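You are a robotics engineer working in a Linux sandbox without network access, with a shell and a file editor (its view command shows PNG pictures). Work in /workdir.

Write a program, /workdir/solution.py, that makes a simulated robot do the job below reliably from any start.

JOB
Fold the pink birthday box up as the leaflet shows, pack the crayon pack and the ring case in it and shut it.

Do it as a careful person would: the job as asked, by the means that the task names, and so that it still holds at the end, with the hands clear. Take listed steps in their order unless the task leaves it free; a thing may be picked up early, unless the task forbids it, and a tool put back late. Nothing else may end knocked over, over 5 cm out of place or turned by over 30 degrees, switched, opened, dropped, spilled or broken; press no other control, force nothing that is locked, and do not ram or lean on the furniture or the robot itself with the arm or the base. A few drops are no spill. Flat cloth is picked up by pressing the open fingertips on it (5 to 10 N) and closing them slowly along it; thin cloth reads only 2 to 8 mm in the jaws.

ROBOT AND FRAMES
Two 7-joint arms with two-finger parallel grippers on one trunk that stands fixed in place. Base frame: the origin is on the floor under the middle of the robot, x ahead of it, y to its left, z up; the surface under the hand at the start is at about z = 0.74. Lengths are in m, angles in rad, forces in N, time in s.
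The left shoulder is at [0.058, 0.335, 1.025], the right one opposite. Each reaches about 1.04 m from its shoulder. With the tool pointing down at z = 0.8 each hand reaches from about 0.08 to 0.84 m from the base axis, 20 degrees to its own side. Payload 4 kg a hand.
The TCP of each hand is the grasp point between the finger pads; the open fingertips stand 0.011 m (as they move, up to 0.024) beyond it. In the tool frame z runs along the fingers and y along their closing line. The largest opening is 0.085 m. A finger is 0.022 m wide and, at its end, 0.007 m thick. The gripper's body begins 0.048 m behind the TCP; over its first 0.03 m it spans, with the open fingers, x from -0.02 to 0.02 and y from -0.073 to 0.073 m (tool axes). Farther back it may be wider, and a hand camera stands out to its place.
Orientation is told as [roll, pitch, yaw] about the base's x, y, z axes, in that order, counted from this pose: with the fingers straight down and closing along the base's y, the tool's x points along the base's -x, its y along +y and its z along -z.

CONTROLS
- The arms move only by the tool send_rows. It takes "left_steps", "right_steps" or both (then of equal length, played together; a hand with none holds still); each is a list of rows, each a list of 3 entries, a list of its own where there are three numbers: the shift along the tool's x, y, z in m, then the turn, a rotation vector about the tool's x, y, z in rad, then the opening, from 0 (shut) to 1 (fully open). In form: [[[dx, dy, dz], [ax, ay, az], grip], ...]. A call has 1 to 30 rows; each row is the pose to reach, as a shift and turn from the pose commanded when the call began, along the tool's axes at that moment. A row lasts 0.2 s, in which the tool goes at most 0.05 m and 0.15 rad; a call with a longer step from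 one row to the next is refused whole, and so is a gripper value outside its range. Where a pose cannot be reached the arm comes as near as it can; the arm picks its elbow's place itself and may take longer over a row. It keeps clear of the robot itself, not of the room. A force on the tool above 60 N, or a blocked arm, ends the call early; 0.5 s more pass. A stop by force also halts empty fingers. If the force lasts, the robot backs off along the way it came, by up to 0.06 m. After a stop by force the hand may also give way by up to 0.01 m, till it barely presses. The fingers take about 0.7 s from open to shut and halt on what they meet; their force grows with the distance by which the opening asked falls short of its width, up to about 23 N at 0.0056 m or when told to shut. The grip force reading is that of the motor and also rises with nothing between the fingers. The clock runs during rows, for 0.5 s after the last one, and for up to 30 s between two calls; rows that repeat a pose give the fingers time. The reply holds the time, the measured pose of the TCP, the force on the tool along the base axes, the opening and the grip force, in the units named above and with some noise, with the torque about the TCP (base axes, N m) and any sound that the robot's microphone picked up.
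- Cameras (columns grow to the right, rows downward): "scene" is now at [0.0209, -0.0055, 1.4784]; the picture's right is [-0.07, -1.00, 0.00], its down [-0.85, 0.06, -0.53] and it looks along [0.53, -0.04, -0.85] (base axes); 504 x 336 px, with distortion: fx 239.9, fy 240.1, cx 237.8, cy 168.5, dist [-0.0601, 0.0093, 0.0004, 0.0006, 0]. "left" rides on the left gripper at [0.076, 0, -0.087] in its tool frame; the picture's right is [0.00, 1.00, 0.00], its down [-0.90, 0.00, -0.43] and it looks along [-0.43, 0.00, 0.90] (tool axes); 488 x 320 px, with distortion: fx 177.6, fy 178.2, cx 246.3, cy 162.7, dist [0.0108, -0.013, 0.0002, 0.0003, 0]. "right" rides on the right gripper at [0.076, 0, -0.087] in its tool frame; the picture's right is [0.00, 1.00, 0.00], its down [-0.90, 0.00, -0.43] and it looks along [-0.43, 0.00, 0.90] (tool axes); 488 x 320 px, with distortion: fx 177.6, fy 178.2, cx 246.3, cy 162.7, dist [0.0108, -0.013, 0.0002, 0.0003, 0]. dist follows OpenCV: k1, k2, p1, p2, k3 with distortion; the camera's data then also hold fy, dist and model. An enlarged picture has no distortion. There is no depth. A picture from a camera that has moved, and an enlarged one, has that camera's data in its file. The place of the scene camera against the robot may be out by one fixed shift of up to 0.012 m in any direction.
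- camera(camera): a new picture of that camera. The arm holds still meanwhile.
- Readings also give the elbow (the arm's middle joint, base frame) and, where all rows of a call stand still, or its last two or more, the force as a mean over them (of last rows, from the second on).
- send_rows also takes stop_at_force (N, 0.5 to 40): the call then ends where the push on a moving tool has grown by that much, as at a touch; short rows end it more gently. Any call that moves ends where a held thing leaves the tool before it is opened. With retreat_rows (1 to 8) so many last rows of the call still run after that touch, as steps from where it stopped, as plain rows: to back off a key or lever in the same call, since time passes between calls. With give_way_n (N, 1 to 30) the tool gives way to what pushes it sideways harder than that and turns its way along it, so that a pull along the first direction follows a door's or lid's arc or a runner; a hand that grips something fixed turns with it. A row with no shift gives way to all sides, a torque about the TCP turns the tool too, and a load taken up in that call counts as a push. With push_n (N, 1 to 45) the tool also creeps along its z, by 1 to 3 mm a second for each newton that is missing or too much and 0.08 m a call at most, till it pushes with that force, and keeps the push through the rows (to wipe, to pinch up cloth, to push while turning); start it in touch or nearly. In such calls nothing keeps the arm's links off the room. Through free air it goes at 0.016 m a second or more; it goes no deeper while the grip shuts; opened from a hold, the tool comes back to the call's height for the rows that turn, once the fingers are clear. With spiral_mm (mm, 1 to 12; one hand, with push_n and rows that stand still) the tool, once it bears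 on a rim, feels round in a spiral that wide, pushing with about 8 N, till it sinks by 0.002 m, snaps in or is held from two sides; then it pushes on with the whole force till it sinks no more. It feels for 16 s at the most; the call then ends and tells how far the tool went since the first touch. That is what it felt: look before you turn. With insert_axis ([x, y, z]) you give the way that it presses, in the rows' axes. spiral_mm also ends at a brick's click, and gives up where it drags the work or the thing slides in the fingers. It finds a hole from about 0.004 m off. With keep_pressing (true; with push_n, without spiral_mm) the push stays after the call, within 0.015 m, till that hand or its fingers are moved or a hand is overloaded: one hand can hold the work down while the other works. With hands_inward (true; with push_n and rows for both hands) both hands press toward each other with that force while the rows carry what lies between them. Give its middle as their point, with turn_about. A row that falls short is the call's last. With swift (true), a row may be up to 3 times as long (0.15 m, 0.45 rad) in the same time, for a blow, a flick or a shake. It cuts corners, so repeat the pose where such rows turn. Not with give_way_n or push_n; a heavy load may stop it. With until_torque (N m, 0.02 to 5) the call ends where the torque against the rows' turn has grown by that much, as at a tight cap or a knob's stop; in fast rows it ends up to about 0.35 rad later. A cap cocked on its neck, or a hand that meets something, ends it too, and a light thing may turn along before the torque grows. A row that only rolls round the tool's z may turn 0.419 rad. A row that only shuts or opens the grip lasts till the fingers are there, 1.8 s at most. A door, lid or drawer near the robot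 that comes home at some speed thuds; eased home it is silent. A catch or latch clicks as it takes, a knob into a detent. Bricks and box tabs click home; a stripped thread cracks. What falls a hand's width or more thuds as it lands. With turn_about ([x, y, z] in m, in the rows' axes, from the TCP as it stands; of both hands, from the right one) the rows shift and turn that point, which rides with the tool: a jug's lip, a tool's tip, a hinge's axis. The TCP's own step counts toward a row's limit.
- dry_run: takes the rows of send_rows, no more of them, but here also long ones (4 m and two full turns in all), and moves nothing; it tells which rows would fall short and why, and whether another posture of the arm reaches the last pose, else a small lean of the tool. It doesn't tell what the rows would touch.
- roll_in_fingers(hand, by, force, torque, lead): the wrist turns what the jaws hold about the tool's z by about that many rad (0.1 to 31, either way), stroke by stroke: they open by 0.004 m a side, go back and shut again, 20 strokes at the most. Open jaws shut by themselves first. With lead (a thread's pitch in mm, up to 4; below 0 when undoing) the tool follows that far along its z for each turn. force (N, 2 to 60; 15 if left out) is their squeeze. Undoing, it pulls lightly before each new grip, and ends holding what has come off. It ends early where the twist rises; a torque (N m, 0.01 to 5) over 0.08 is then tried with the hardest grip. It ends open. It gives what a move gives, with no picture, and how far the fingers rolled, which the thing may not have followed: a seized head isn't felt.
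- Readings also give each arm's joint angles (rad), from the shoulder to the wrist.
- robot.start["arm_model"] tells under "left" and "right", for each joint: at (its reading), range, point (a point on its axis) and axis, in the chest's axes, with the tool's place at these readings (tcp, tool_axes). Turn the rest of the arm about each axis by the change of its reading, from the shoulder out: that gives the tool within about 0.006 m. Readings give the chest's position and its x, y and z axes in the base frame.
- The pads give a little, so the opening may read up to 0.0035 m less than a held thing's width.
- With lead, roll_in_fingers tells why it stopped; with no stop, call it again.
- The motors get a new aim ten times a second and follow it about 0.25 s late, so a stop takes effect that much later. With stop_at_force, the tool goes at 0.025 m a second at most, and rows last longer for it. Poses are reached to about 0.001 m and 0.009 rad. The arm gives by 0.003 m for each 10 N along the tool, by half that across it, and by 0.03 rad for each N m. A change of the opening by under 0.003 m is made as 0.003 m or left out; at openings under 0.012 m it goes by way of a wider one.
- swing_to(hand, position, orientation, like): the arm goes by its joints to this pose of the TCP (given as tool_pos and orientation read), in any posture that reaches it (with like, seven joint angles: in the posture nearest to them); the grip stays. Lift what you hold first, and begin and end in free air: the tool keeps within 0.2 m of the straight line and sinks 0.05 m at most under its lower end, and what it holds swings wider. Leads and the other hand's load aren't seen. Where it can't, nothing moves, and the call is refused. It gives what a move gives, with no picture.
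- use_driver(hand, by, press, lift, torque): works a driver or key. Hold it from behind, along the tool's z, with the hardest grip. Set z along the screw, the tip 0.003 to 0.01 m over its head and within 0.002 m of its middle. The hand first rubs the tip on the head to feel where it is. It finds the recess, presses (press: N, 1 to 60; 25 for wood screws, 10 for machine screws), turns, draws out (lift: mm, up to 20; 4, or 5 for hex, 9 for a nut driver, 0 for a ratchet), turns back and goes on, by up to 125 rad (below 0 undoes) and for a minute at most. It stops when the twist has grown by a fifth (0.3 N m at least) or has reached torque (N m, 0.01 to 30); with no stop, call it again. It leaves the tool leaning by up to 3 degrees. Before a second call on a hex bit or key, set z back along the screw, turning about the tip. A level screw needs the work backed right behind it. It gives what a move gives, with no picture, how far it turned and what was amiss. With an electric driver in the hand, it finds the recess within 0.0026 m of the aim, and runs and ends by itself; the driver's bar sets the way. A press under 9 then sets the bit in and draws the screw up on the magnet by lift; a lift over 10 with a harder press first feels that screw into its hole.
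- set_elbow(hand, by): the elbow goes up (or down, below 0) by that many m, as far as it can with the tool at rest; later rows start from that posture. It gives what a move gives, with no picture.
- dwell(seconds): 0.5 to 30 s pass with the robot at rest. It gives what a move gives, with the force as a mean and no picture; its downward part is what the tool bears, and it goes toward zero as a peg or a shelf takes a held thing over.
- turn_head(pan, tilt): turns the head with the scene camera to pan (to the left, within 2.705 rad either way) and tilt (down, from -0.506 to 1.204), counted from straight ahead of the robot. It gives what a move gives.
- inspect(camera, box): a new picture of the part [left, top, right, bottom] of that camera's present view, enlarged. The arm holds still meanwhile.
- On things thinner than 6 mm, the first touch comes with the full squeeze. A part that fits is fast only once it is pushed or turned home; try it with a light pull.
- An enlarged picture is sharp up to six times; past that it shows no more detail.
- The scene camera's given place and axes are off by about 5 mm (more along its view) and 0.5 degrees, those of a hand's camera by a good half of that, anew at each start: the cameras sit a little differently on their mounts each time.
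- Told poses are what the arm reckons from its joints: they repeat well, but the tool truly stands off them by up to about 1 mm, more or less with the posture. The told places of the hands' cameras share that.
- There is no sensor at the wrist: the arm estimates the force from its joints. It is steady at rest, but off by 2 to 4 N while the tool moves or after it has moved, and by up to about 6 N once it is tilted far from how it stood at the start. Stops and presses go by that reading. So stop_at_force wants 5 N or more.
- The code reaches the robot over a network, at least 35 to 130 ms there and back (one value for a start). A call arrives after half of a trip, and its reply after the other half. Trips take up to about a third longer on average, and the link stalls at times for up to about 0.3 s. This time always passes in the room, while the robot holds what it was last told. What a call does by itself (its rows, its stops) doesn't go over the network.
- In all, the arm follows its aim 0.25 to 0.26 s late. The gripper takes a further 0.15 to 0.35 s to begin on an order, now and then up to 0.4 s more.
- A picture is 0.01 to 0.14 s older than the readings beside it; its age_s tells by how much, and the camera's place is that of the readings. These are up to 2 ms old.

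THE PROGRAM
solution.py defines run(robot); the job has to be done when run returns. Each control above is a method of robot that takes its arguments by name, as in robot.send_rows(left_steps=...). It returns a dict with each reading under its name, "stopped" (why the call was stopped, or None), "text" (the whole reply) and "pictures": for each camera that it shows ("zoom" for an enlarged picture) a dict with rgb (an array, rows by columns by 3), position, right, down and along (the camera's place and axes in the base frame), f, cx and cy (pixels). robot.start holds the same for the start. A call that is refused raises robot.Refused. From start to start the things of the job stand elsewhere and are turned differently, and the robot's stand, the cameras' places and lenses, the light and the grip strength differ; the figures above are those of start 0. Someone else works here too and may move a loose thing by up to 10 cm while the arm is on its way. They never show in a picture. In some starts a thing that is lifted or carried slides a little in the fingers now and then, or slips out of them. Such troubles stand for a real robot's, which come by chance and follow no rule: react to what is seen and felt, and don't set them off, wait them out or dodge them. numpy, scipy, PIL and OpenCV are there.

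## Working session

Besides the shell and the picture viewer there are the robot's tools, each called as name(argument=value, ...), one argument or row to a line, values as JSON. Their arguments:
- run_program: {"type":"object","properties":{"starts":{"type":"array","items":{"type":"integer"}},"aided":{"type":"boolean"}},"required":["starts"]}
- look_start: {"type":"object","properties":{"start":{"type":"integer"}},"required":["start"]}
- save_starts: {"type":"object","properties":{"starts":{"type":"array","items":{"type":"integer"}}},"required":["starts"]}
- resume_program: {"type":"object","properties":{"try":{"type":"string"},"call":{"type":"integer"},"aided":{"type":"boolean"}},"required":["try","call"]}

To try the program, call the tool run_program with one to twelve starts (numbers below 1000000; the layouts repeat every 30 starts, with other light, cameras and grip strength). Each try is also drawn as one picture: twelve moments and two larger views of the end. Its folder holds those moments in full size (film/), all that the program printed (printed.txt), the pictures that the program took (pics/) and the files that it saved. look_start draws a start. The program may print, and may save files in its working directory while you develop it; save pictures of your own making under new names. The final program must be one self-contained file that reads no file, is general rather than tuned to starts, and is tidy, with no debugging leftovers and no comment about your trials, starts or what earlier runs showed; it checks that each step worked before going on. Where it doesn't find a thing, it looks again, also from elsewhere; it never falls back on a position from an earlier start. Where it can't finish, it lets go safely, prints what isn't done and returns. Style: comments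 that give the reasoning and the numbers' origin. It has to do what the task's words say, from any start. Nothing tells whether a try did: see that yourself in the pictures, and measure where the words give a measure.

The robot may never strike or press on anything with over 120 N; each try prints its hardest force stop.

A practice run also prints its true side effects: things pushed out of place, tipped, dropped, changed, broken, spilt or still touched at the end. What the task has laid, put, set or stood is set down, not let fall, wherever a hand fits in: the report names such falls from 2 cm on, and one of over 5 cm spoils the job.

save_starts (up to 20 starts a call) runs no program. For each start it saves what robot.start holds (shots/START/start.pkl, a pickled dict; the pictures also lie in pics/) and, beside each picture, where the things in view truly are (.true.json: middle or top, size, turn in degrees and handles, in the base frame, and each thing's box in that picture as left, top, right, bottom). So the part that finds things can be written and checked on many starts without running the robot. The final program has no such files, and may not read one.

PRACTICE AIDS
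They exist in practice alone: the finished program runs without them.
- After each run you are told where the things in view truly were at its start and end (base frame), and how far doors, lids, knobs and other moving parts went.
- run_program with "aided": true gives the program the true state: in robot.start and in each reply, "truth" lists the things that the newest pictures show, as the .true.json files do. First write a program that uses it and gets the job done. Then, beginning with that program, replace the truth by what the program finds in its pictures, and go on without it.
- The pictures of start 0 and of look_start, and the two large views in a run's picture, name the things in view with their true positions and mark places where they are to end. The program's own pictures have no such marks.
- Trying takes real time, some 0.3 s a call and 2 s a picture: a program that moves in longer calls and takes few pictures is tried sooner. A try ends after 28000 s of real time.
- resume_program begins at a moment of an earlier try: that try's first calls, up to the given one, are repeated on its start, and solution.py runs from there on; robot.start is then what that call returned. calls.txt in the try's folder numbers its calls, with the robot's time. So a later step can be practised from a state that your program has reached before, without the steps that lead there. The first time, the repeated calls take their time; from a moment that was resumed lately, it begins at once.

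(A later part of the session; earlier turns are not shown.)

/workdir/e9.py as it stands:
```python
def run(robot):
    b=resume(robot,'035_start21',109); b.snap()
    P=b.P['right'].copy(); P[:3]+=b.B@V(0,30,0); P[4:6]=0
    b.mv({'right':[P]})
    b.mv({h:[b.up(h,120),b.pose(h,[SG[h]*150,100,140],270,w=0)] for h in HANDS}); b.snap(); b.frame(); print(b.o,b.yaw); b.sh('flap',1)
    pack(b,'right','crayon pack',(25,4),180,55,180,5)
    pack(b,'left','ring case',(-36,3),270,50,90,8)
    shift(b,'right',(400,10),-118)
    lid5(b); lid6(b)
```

resume_program(
  try="035_start21",
  call=109,
  aided=true,
)

```text
start 21: the program ran to its end; ended at 367 s after 60 calls; force stops 0; side effects: none; picture: runs/036_start21/film.png
truly, at the start (base frame, m): pink birthday box middle [0.436, 0.011, 0.741], turned -81.0 degrees; crayon pack middle [0.588, -0.187, 0.748], turned 174.0 degrees; pink birthday box inside top [0.438, 0.012, 0.743], turned -81.0 degrees; ring case middle [0.516, 0.233, 0.753], turned -3.0 degrees; pink birthday box right side middle [0.453, -0.094, 0.741], turned to -0.0 degrees (shut 90.0, open 0.0); pink birthday box right front ear middle [0.362, -0.109, 0.741], turned to -0.0 degrees (shut 90.0, open 0.0); pink birthday box left side middle [0.42, 0.117, 0.741], turned to -0.0 degrees (shut 90.0, open 0.0); pink birthday box right back ear middle [0.544, -0.08, 0.741], turned to 0.0 degrees (shut 90.0, open 0.0); pink birthday box left back ear middle [0.51, 0.132, 0.741], turned to 0.0 degrees (shut 90.0, open 0.0); pink birthday box left front ear middle [0.328, 0.103, 0.741], turned to -0.0 degrees (shut 90.0, open 0.0); pink birthday box front wall middle [0.345, -0.003, 0.741], turned to -0.0 degrees (shut 90.0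, open 0.0); pink birthday box wall top middle [0.317, -0.008, 0.741], turned to -0.0 degrees (shut 90.0, open 0.0); pink birthday box back wall middle [0.528, 0.026, 0.741], turned to -0.0 degrees (shut 90.0, open 0.0); pink birthday box inner wall middle [0.289, -0.012, 0.741], turned to -0.0 degrees (shut 90.0, open 0.0); pink birthday box right lid wing middle [0.632, -0.055, 0.741], turned to 0.0 degrees (shut 90.0, open 0.0); pink birthday box left lid wing middle [0.601, 0.135, 0.741], turned to 0.0 degrees (shut 90.0, open 0.0)
truly, at the end (base frame, m): pink birthday box middle [0.404, 0.005, 0.741], turned -119.0 degrees; crayon pack middle [0.396, -0.019, 0.751], turned 151.0 degrees; pink birthday box inside top [0.406, 0.004, 0.743], turned -119.0 degrees; ring case middle [0.424, 0.037, 0.756], turned -28.0 degrees; pink birthday box left side middle [0.444, 0.077, 0.767], turned to 89.1 degrees (shut 90.0, open 0.0); pink birthday box left front ear middle [0.374, 0.082, 0.767], turned to 89.6 degrees (shut 90.0, open 0.0); pink birthday box left lid wing middle [0.497, 0.039, 0.84], turned to 99.0 degrees (shut 90.0, open 0.0); pink birthday box right lid wing middle [0.425, -0.093, 0.84], turned to 90.1 degrees (shut 90.0, open 0.0); pink birthday box wall top middle [0.349, 0.036, 0.793], turned to 76.3 degrees (shut 90.0, open 0.0); pink birthday box lid flap middle [0.451, -0.02, 0.914], turned to 39.9 degrees (shut 90.0, open 0.0); pink birthday box inner wall middle [0.352, 0.034, 0.769], turned to 102.7 degrees (shut 90.0, open 0.0); pink birthday box left back ear middle [0.486, 0.022, 0.767], turned to 88.3 degrees (shut 90.0, open 0.0); pink birthday box front wall middle [0.346, 0.037, 0.767], turned to 89.6 degrees (shut 90.0, open 0.0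); pink birthday box right side middle [0.365, -0.067, 0.767], turned to 89.1 degrees (shut 90.0, open 0.0); pink birthday box lid middle [0.478, -0.035, 0.841], turned to 51.8 degrees (shut 90.0, open 0.0); pink birthday box right back ear middle [0.435, -0.072, 0.767], turned to 89.1 degrees (shut 90.0, open 0.0)
truly, parts that move: pink birthday box right side turns from 90 (shut) to 0 (open) degrees: -0 at the start, -0 to 89.1 on the way, 89.1 at the end; pink birthday box right front ear turns from 90 (shut) to 0 (open) degrees: -0 at the start, -0 to -0 on the way, -0 at the end; pink birthday box left side turns from 90 (shut) to 0 (open) degrees: -0 at the start, -0 to 89.1 on the way, 89.1 at the end; pink birthday box right back ear turns from 90 (shut) to 0 (open) degrees: 0 at the start, 0 to 90.7 on the way, 89.1 at the end; pink birthday box left back ear turns from 90 (shut) to 0 (open) degrees: 0 at the start, 0 to 90.1 on the way, 88.3 at the end; pink birthday box left front ear turns from 90 (shut) to 0 (open) degrees: -0 at the start, -0 to 89.6 on the way, 89.6 at the end; pink birthday box front wall turns from 90 (shut) to 0 (open) degrees: -0 at the start, -0 to 90.5 on the way, 89.6 at the end; pink birthday box wall top turns from 90 (shut) to 0 (open) degrees: -0 at the start, -0 to 78.2 on the way, 76.3 at the end
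-0.1  1.2  0.5] F[-0.1  0.3  0.6] bw=85
      box [1.3 1.8 1. ] 0.0 0
144 (90, 15, 32) l e[-0.6  1.7  6.2] F[-1.5 -2.1 19.4] r e[0.  2.9 1.1] F[0.3 2.8 1.8] bw=90 l=12
      box [1.3 1.8 2. ] 0.0 0
145 (90, 30, 32) l e[-0.6  1.7  6.2] F[-1.4 -1.6 19. ] r e[-0.1  2.7  0.9] F[-0.4  2.4  1.8] l=27
      box [1.3 1.8 2. ] 0.0 0
146 (90, 45, 32) l e[-0.6  1.5  6.2] F[-2.1 -1.9 19.8] r e[-0.2  2.8  1.4] F[0.7 3.3 2.3] l=41
      box [1.3 1.8 2. ] 0.0 0
147 (90, 60, 32) l e[-0.6  1.7  6.2] F[-1.6 -1.7 18.3] r e[-0.   2.3  1.4] F[-0.8  2.6  2. ] l=56
      box [1.3 1.8 1. ] 0.0 0
148 unheld l e[ 0.5  0.4 -0.6] F[-0.3 -1.1  0.8] r e[-0.3  0.5  1.5] F[0.1 0.2 2.8]  [-0.4  0.5 -1.   2.3 -0.4  0.2 -1.1] [ 0.5  0.8 -0.1  1.5 -0.3  0.9 -0.9]
      box [2.2 0.1 1. ] 0.0 0
150 (-68, 105) l e[ 0.5  0.2 -0.2] F[-1.2  0.3  1.6] r e[-0.4  0.6  0.7] F[ 0.  -0.2  1.9] lfe=90 lf=56
      box [2.2 0.1 1. ] 0.0 0
151 (-62, 92) l e[ 0.1  0.2 -0.5] F[ 0.1 -1.7  2.3] r e[-0.2  0.9  0.2] F[0.2 0.3 0.3] l=59 lf=76
      box [2.2 0.1 1. ] 0.0 0
152 (-55, 80) l e[ 0.1  0.5 -0.8] F[-1.2 -1.3  2.4] r e[-0.4  1.   0.4] F[0.2 0.5 0.1] bw=85 l=67 lf=86
      box [2.2 0.1 1. ] 0.0 0
153 (-52, 68) l e[ 0.5  0.2 -0.4] F[-0.5 -2.4  2.2] r e[-0.3  0.8  0.5] F[ 0.2 -0.2  0.1] l=72 lf=82
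      box [3.  7.2 1. ] -1.0 0
155 65 l e[ 0.2 -0.5 -0.5] F[-0.3 -0.6  1.7] r e[-0.5  1.2  1.2] F[-0.7 -0.5  1.7] l=74
      box [2.5 8.1 1. ] -2.0 0
156 70 l e[ 0.2 -0.7 -0.4] F[-0.2 -1.   1.6] r e[-0.6  1.9  2.5] F[0.1 0.6 4. ] lf=79
      box [2.5 8.1 1. ] -2.0 0
157 75 l e[ 0.2 -0.8 -0.2] F[-0.4 -1.9  2. ] r e[-0.6  2.4  4. ] F[1.4 1.6 5.9] l=76 lf=77
      box [2.5 8.1 1. ] -2.0 0
158 80 l e[ 0.1 -1.5 -0.3] F[-0.7 -3.8  2.4] r e[-0.8  6.2  3.3] F[-0.2  5.5  5. ] bw=90 l=71 lf=83
      box [2.5 8.1 1. ] -2.0 0
160 away l e[-0.1 -0.2 -0.6] F[-0.3 -0.6  0. ] r e[-0.1  0.9  1. ] F[0.2 0.  3.4] l=75 lf=54
      box [3.4 6.3 1. ] -1.0 0
161 3 l e[ 0.  -0.2 -1. ] F[ 0.1 -1.3  0. ] r e[-0.8  1.2  2.6] F[ 0.2 -0.1  3.1] l=82
162 0 l e[ 0.1 -0.2 -0.9] F[ 0.1 -1.3  0. ] r e[-0.9  1.   3.8] F[-0.3 -0.7  5.8] l=84 lf=44
163 -4 l e[ 0.1 -0.3 -0.9] F[ 0.1 -1.3  0. ] r e[-1.1  1.1  6.6] F[ 1.3 -0.9 10.7] lf=35
164 -8 l e[ 0.3 -0.3 -0.8] F[ 0.1 -1.3  0. ] r e[-0.8  1.1  9.7] F[ 3.2 -1.4 16.9] l=87 lf=23
166 rel l e[ 0.1 -0.2 -0.9] F[ 0.1 -1.3  0. ] r e[-0.4  1.   0.7] F[-0.4  0.7  0.2] l=76 lf=36
169 end l e[ 0.1 -0.2 -1. ] F[-0.1 -1.4  0.4] r e[ 0.1  0.7 -0.4] F[-1.5  0.   0.5] l=52 lf=40 rbe=89
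      box [2.5 5.9 1. ] -1.0 0
```

```bash
cd /workdir; ls; cat mk.sh; wc -l lib.py lib2.py front.py lid.py e9.py; cat lib.py lib2.py
```

```text
e1.py
e2.py
e3.py
e4.py
e5.py
e6.py
e7.py
e8.py
e9.py
front.py
geo.py
kin.py
lib.py
lib2.py
lid.py
mk.sh
mont.py
pics
post.py
rect.py
runs
shots
solution.py
start0
top.py
top2.py
v
#!/bin/bash
cat lib.py "$@" > solution.py
  107 lib.py
  116 lib2.py
   44 front.py
  138 lid.py
    9 e9.py
  414 total
import numpy as np, cv2, pickle
from scipy.spatial.transform import Rotation as Rot
np.set_printoptions(precision=1,suppress=True,linewidth=200)
R0=np.diag([-1.,1,-1])
rad=np.radians
def Rx(a): return Rot.from_rotvec([rad(a),0,0]).as_matrix()
def Ry(a): return Rot.from_rotvec([0,rad(a),0]).as_matrix()
def Rz(a): return Rot.from_rotvec([0,0,rad(a)]).as_matrix()
def V(*a): return np.array(a,float)
def ext(w):
    "fingertip beyond TCP (mm) at opening w (mm)"
    return 11+np.sqrt(57.5**2-(37-(85.2-w)/2)**2)-44
class Bot:
    "all in mm; poses (p,R,w) of the TCP in base frame"
    def __init__(s,robot):
        s.r=robot; s.last=robot.start; s.cmd={}; s.T={}; s.n=0
        for h in ('left','right'):
            p,R=s.meas(h); s.cmd[h]=(p,R,min(85.,s.last[h+'_width']*1000))
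        s.take(robot.start)
    def take(s,rep):
        if 'left_tool_pos' in rep: s.last=rep
        for t in rep.get('truth',[]) or []: s.T[t['name'].replace('pink birthday box','').strip() or 'box']=dict(t,n=s.n)
        return rep
    def call(s,name,**k):
        s.n+=1
        return s.take(getattr(s.r,name)(**k))
    def meas(s,h):
        return V(*s.last[h+'_tool_pos'])*1000, Rot.from_euler('xyz',s.last[h+'_orientation']).as_matrix()@R0
    def force(s,h): return V(*s.last[h+'_contact_force'])
    def sync(s,h):
        p,R=s.meas(h); s.cmd[h]=(p,R,s.cmd[h][2])
    def rows(s,h,path):
        p0,Rc,_=s.cmd[h]
        return [[list(Rc.T@(p-p0)/1000),list(Rot.from_matrix(Rc.T@R).as_rotvec()),float(np.clip(w/85,0,1))] for p,R,w in path]
    def play(s,left=None,right=None,**k):
        import re
        P={h:list(p) for h,p in (('left',left),('right',right)) if p}
        tries=0
        while True:
            n=max(len(p) for p in P.values())
            if n==0: return rep
            for p in P.values(): p+= [p[-1]]*(n-len(p))
            rep=s.call('send_rows',**{h+'_steps':s.rows(h,p[:30]) for h,p in P.items()},**k)
            if rep['stopped']:
                print('STOP',s.n,rep['stopped'][:90])
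                for h in ('left','right'):
                    if h not in P: P[h]=[s.cmd[h]]*n
                    s.sync(h)
                tries+=1
                if 'held thing' not in rep['stopped'] or tries>12:
                    if 'stop_at_force' in k: return rep
                    raise RuntimeError(rep['stopped'])
                i=int(re.search(r'row (\d+)',rep['stopped']).group(1))-1
                lead={h:s.line(s.cmd[h],P[h][i],8) for h in P}; m=max(len(x) for x in lead.values())
                P={h:lead[h]+[lead[h][-1]]*(m-len(lead[h]))+P[h][i+1:] for h in P}
            else:
                short=[k+': '+str(v) for k,v in rep.items() if 'approached' in k]
                if short: raise RuntimeError(short)
                for h,p in P.items(): s.cmd[h]=p[:30][-1]
                P={h:p[30:] for h,p in P.items()}
    def line(s,a,b,step=40,turn=0.13):
        rv=Rot.from_matrix(a[1].T@b[1]).as_rotvec()
        n=int(max(1,np.ceil(np.linalg.norm(b[0]-a[0])/step),np.ceil(np.linalg.norm(rv)/turn)))
        return [(a[0]+(b[0]-a[0])*t,a[1]@Rot.from_rotvec(rv*t).as_matrix(),a[2]+(b[2]-a[2])*t) for t in np.arange(1,n+1)/n]
    def path(s,h,poses,step=40,turn=0.13):
        out=[];a=s.cmd[h]
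        for b in poses:
            out+=s.line(a,b,step,turn); a=b
        return out
    def go(s,left=None,right=None,step=40,turn=0.13,**k):
        return s.play(left and s.path('left',left,step,turn),right and s.path('right',right,step,turn),**k)
    def look(s,cam='scene',box=None):
        rep=s.call('camera',camera=cam) if box is None else s.call('inspect',camera=cam,box=[float(b) for b in box])
        return list(rep['pictures'].values())[0]
    def frame(s):
        T=s.T; b=T['box']
        d=V(0,0,0)
        for n in ['side','front ear','back ear','lid wing']:
            if 'left '+n in T and 'right '+n in T and T['left '+n]['n']==b['n']==T['right '+n]['n'] and n=='side':
                d+=V(*T['right '+n]['pivot'])-T['left '+n]['pivot']
        a=np.degrees(np.arctan2(d[1],d[0])) if d.any() else b['yaw']
        a=b['yaw']+np.clip((a-b['yaw']+180)%360-180,-.5,.5)
        s.o=V(b['centre'][0]*1000,b['centre'][1]*1000,740); s.B=Rz(a); s.yaw=a
    def W(s,p): return s.o+s.B@V(*p)
    def tip(s,p,R,w,off=(0,0,0)):
        "pose with the point off (tool frame, from the middle of the fingertips) at p, both in the box frame"
        Rw=s.B@R
        return (s.W(p)-Rw@(V(*off)+V(0,0,ext(w))),Rw,w)
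    def where(s,h,off=(0,0,0)):
        p,R=s.meas(h); w=s.last[h+'_width']*1000
        return s.B.T@(p+R@(V(*off)+V(0,0,ext(w)))-s.o)
    def angles(s):
        return {k:t['now'] for k,t in s.T.items() if 'now' in t and t['n']==s.n and abs(t['now'])>0.4}
    def show(s,tag=''):
        print(s.n,tag,'t=%.0f'%s.last['t'],*['%s tip %s F %s w %.1f'%(h[0],s.where(h),s.B.T@s.force(h),s.last[h+'_width']*1000) for h in ('left','right')],s.angles())
def ori(yaw=0,lean=0,toward=0):
    """box-frame orientation; yaw 0: camera side (tool x) toward the box's front (-Y), closing along X.
    lean: the wrist is moved by that many degrees toward the direction `toward` (deg, 0=+X, 90=+Y)"""
    ax=V(-np.sin(rad(toward)),np.cos(rad(toward)),0)
    return Rot.from_rotvec(ax*rad(lean)).as_matrix()@Rz(yaw+90)@R0
def project(pic,P):
    d=np.atleast_2d(P)-V(*pic['position'])*1000
    z=d@pic['along']; x=d@pic['right']/z; y=d@pic['down']/z
    if pic.get('dist') is not None:
        k1,k2,p1,p2,k3=pic['dist']; r2=x*x+y*y; f=1+k1*r2+k2*r2*r2+k3*r2**3
        x,y=x*f+2*p1*x*y+p2*(r2+2*x*x),y*f+p1*(r2+2*y*y)+2*p2*x*y
    return np.stack([x*pic['f']+pic['cx'],y*pic.get('fy',pic['f'])+pic['cy']],-1)
HANDS=('left','right'); SG={'left':-1,'right':1}; OTHER={'left':'right','right':'left'}
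def rot(P):
    return Rot.from_rotvec(rad(V(-P[5],P[4],0))).as_matrix()@Rz(P[3])@R0
def tcp(P):
    R=rot(P); return (P[:3]-R[:,2]*ext(P[6]),R,P[6])
class Bot2(Bot):
    "P = [tip x,y,z, yaw, lean x, lean y, opening] in the base frame"
    def home(s,h,q=None):
        P=V(430,-SG[h]*230,915,-SG[h]*180,0,0,s.cmd[h][2])
        p,R,w=tcp(P)
        s.call('swing_to',hand=h,position=list(p/1000),orientation=list(Rot.from_matrix(R@R0.T).as_euler('xyz')),like=[-0.43,0.66,-0.95,1.64,0.62,1.1,-0.8])
        if not hasattr(s,'P'): s.P={}
        s.P[h]=P; s.cmd[h]=(p,R,w)
    def pose(s,h,p,turn=180,lean=(0,0),w=0,finger=None,low=False):
        """p in the box frame; turn: 180 closing along X, 270 closing along Y w/ camera outside; finger: direction (X,Y) of the finger whose inner tip edge is at p"""
        l=s.B[:2,:2]@V(*lean)
        P=V(*s.W(p),s.yaw+90-SG[h]*turn,l[0],l[1],w); R=rot(P)
        if finger is not None:
            P[:3]-=R[:,1]*np.sign(R[:,1]@(s.B@V(*finger,0)))*w/2
        if low: P[2]+=abs(R[2,0])*10+abs(R[2,1])*(w/2+7)
        return P
    def seg(s,a,b,step,turn):
        n=int(max(1,np.ceil(np.linalg.norm(tcp(a)[0]-tcp(b)[0])/step*1.05),np.ceil(np.linalg.norm(b[:3]-a[:3])/step),np.ceil(np.linalg.norm(b[3:6]-a[3:6])/turn),np.ceil(abs(b[6]-a[6])/20)))
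        return [a+(b-a)*t for t in np.arange(1,n+1)/n]
    def mv(s,paths,step=35,turn=7.5,**k):
        rows={}
        for h,L in paths.items():
            a=s.P[h]; rows[h]=[]
            for b in L:
                rows[h]+=[tcp(P) for P in s.seg(a,b,step,turn)]; a=b
            s.P[h]=a
        rep=s.play(**rows,**k)
        s.save()
        for kk,v in rep.items():
            if kk not in KNOWN and 'stopped' not in kk and 'allow a turn' not in kk and 'mean' not in kk: print('  !',s.n,kk,v)
        return rep
    def save(s):
        if not hasattr(s,'log'): s.log={}
        sc={k:v for k,v in s.sc.items() if k!='rgb'} if hasattr(s,'sc') else None
        s.log[s.n]=(dict(s.P),dict(s.cmd),s.o,s.yaw,sc); pickle.dump(s.log,open('state.pkl','wb'))
    def err(s,h):
        p,R=s.meas(h); w=s.last[h+'_width']*1000
        return s.B.T@(p+R[:,2]*ext(w)-s.P[h][:3])
    def sh(s,tag='',q=False):
        A={k:t['now'] for k,t in s.T.items() if 'now' in t and t['n']==s.n}
        print(s.n,tag,*['%s e%s F%s'%(h[0],s.err(h),s.B.T@s.force(h)) for h in HANDS],' '.join('%s=%.0f'%(''.join(x[0] for x in k.split()),v) for k,v in sorted(A.items()) if abs(v-s.seen.get(k,0))>1.5),*([np.round(s.last[h+'_joint angles'],1) for h in HANDS] if q else []))
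        s.seen.update({k:v for k,v in A.items() if abs(v-s.seen.get(k,0))>1.5})
    seen={}
    def snap(s,c=(0,30,20),half=190):
        pic=s.sc
        u,v=project(pic,s.W(c))[0]; k=half*pic['f']/850
        return s.look('scene',[u-k*1.2,v-k*.8,u+k*1.2,v+k*.8])
    def up(s,h,z=120):
        P=s.P[h].copy(); P[2]=max(P[2],740+z); return P
    def letgo(s,h):
        P=s.P[h].copy(); P[6]+=4; return [P,dz(P,4),dz(P,100)]
KNOWN={'stopped','text','t','chest position','chest axes','head pan, tilt','truth','pictures'}|{h+'_'+k for h in HANDS for k in('tool_pos','orientation','contact_force','torque','width','gripper_force','joint angles','elbow')}
def dz(P,z): P=P.copy(); P[2]+=z; return P
def drag(b,to,yaw):
    h='right'; b.frame()
    P=b.pose(h,[0,40,3],180,w=84)
    b.mv({h:[dz(P,80),dz(P,10)]}); b.mv({h:[dz(P,-10)]},step=5); b.sh('press')
    Q=P.copy(); Q[:2]=V(*to)+(Rz(yaw)@V(0,40,0))[:2]; Q[3]+=yaw-b.yaw
    b.mv({h:[dz(Q,-10)]},step=8,turn=3); b.sh('dragged',1)
    b.mv({h:[dz(Q,100)]}); b.home(h)
    b.sc=b.look('scene'); b.frame(); print('box',b.o,b.yaw)
def park(b,h,turn=180,w=30): return b.pose(h,[SG[h]*140,0,110],turn,w=w)
def hold(b,h,p,w=50,lean=20,depth=10,back=0):
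    P=b.pose(h,[p[0],p[1],3],270,(SG[h]*lean,back),w,low=True)
    return [dz(P,90),dz(P,10)],[dz(P,-depth)]
def resume(robot,run,n):
    b=Bot2(robot); b.n=n
    b.P,b.cmd,b.o,b.yaw,b.sc=pickle.load(open('/workdir/runs/%s/state.pkl'%run,'rb'))[n]; b.B=Rz(b.yaw)
    return b
def fold_flap(b,h,hinge,out,length,end,turn,holdpose,bite=6.0,wait=4,lean1=20,back_to=75,inset=11):
    out=V(*out); o=OTHER[h]
    def at(a,r,lean,w,n=0.,z0=0.):
        a=rad(a); d=r*np.cos(a)+n*np.sin(a); z=z0+r*np.sin(a)+n*(1-np.cos(a))
        return b.pose(h,[*(V(*hinge)+out*d),z],turn,out*lean,w,finger=out)
    A=at(0,length+7,3.5,85,z0=-1.2)
    if holdpose:
        b.mv({o:holdpose[0],h:[dz(A,90),dz(A,12)]}); b.mv({o:holdpose[1],h:[A,A]},step=7)
    else:
        b.mv({h:[dz(A,90),dz(A,12),dz(A,6),A,A]})
    b.mv({h:[at(0,length-bite,3.5,85,z0=-1.2)]},step=5); b.sh('bite')
    L=[at(a,length-bite,3.5,85) for a in (2,5,9,14,20,27,35,43)]
    b.mv({h:L},step=8); b.sh('lift')
    L=[at(a,np.interp(a,[43,90],[length-bite,length-inset]),np.interp(a,[60,130],[3.5,lean1]),np.interp(a,[65,100],[85,30]),np.interp(a,[45,90],[0,1.5])) for a in list(np.arange(52,end,9))+[end]]
    b.mv({h:L+[L[-1]]*int(wait*5)},step=12); b.sh('bent')
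    back=[at(a,length-inset,lean1,30,1.5) for a in np.arange(end-20,back_to+5,-20)]+[at(back_to,length-inset+2,lean1,30,1.5)]
    b.mv({h:back+[dz(back[-1],30)]},step=20); b.sh('rel')
def fold_side(b,h):
    s=SG[h]
    fold_flap(b,h,[s*81.5,0],[s,0],51.3,158,180,hold(b,OTHER[h],[-s*35,0]))
def fold_ear(b,h,e,end=160,fine=False):
    s=SG[h]; L=[]
    def at(a,r=38,gap=0):
        a=rad(a); d=V(-s*np.sin(a),e*np.cos(a)); n=V(s*np.cos(a),e*np.sin(a))
        k=1.5+gap+max(11*abs(n[1])+7*abs(n[0]),7.5*abs(n[1])+13*abs(n[0]))
        return b.pose(h,[*(V(s*82.5,e*63.2)+d*r+n*k),17],180,(0,0),0)
    b.mv({h:[b.up(h,70),dz(at(0,gap=35),53),at(0,gap=35)]})
    if fine:
        for a in range(0,end,20):
            b.mv({h:[at(a-10),at(a)] if a else [at(a)]},step=10); b.sh(a); print('    ',b.T['box']['centre'],b.T['box']['yaw'])
    b.mv({h:[at(a) for a in ([] if fine else list(range(0,end,12)))+[end]*15]},step=12); b.sh('ear')
    b.mv({h:[at(a) for a in range(end-20,85,-20)]+[at(78),dz(at(78),53)]},step=20); b.sh('rel')
def free(b,*hs):
    for h in hs or HANDS:
        p,R=b.meas(h)
        if np.linalg.norm(p-b.cmd[h][0])>1.5:
            print('resync',h,p-b.cmd[h][0]); b.cmd[h]=(p,b.cmd[h][1],b.cmd[h][2])
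def square(b):
    at=lambda h,x,z: b.pose(h,[SG[h]*x,0,z],270,(SG[h]*4,0),0)
    b.mv({h:[b.up(h,100),at(h,122,100),at(h,122,38)] for h in HANDS})
    b.mv({h:[at(h,93,38)]*6 for h in HANDS},step=8); b.sh('squeezed')
    b.mv({h:[at(h,110,38),at(h,115,100)] for h in HANDS},step=15); b.sh('square')
```

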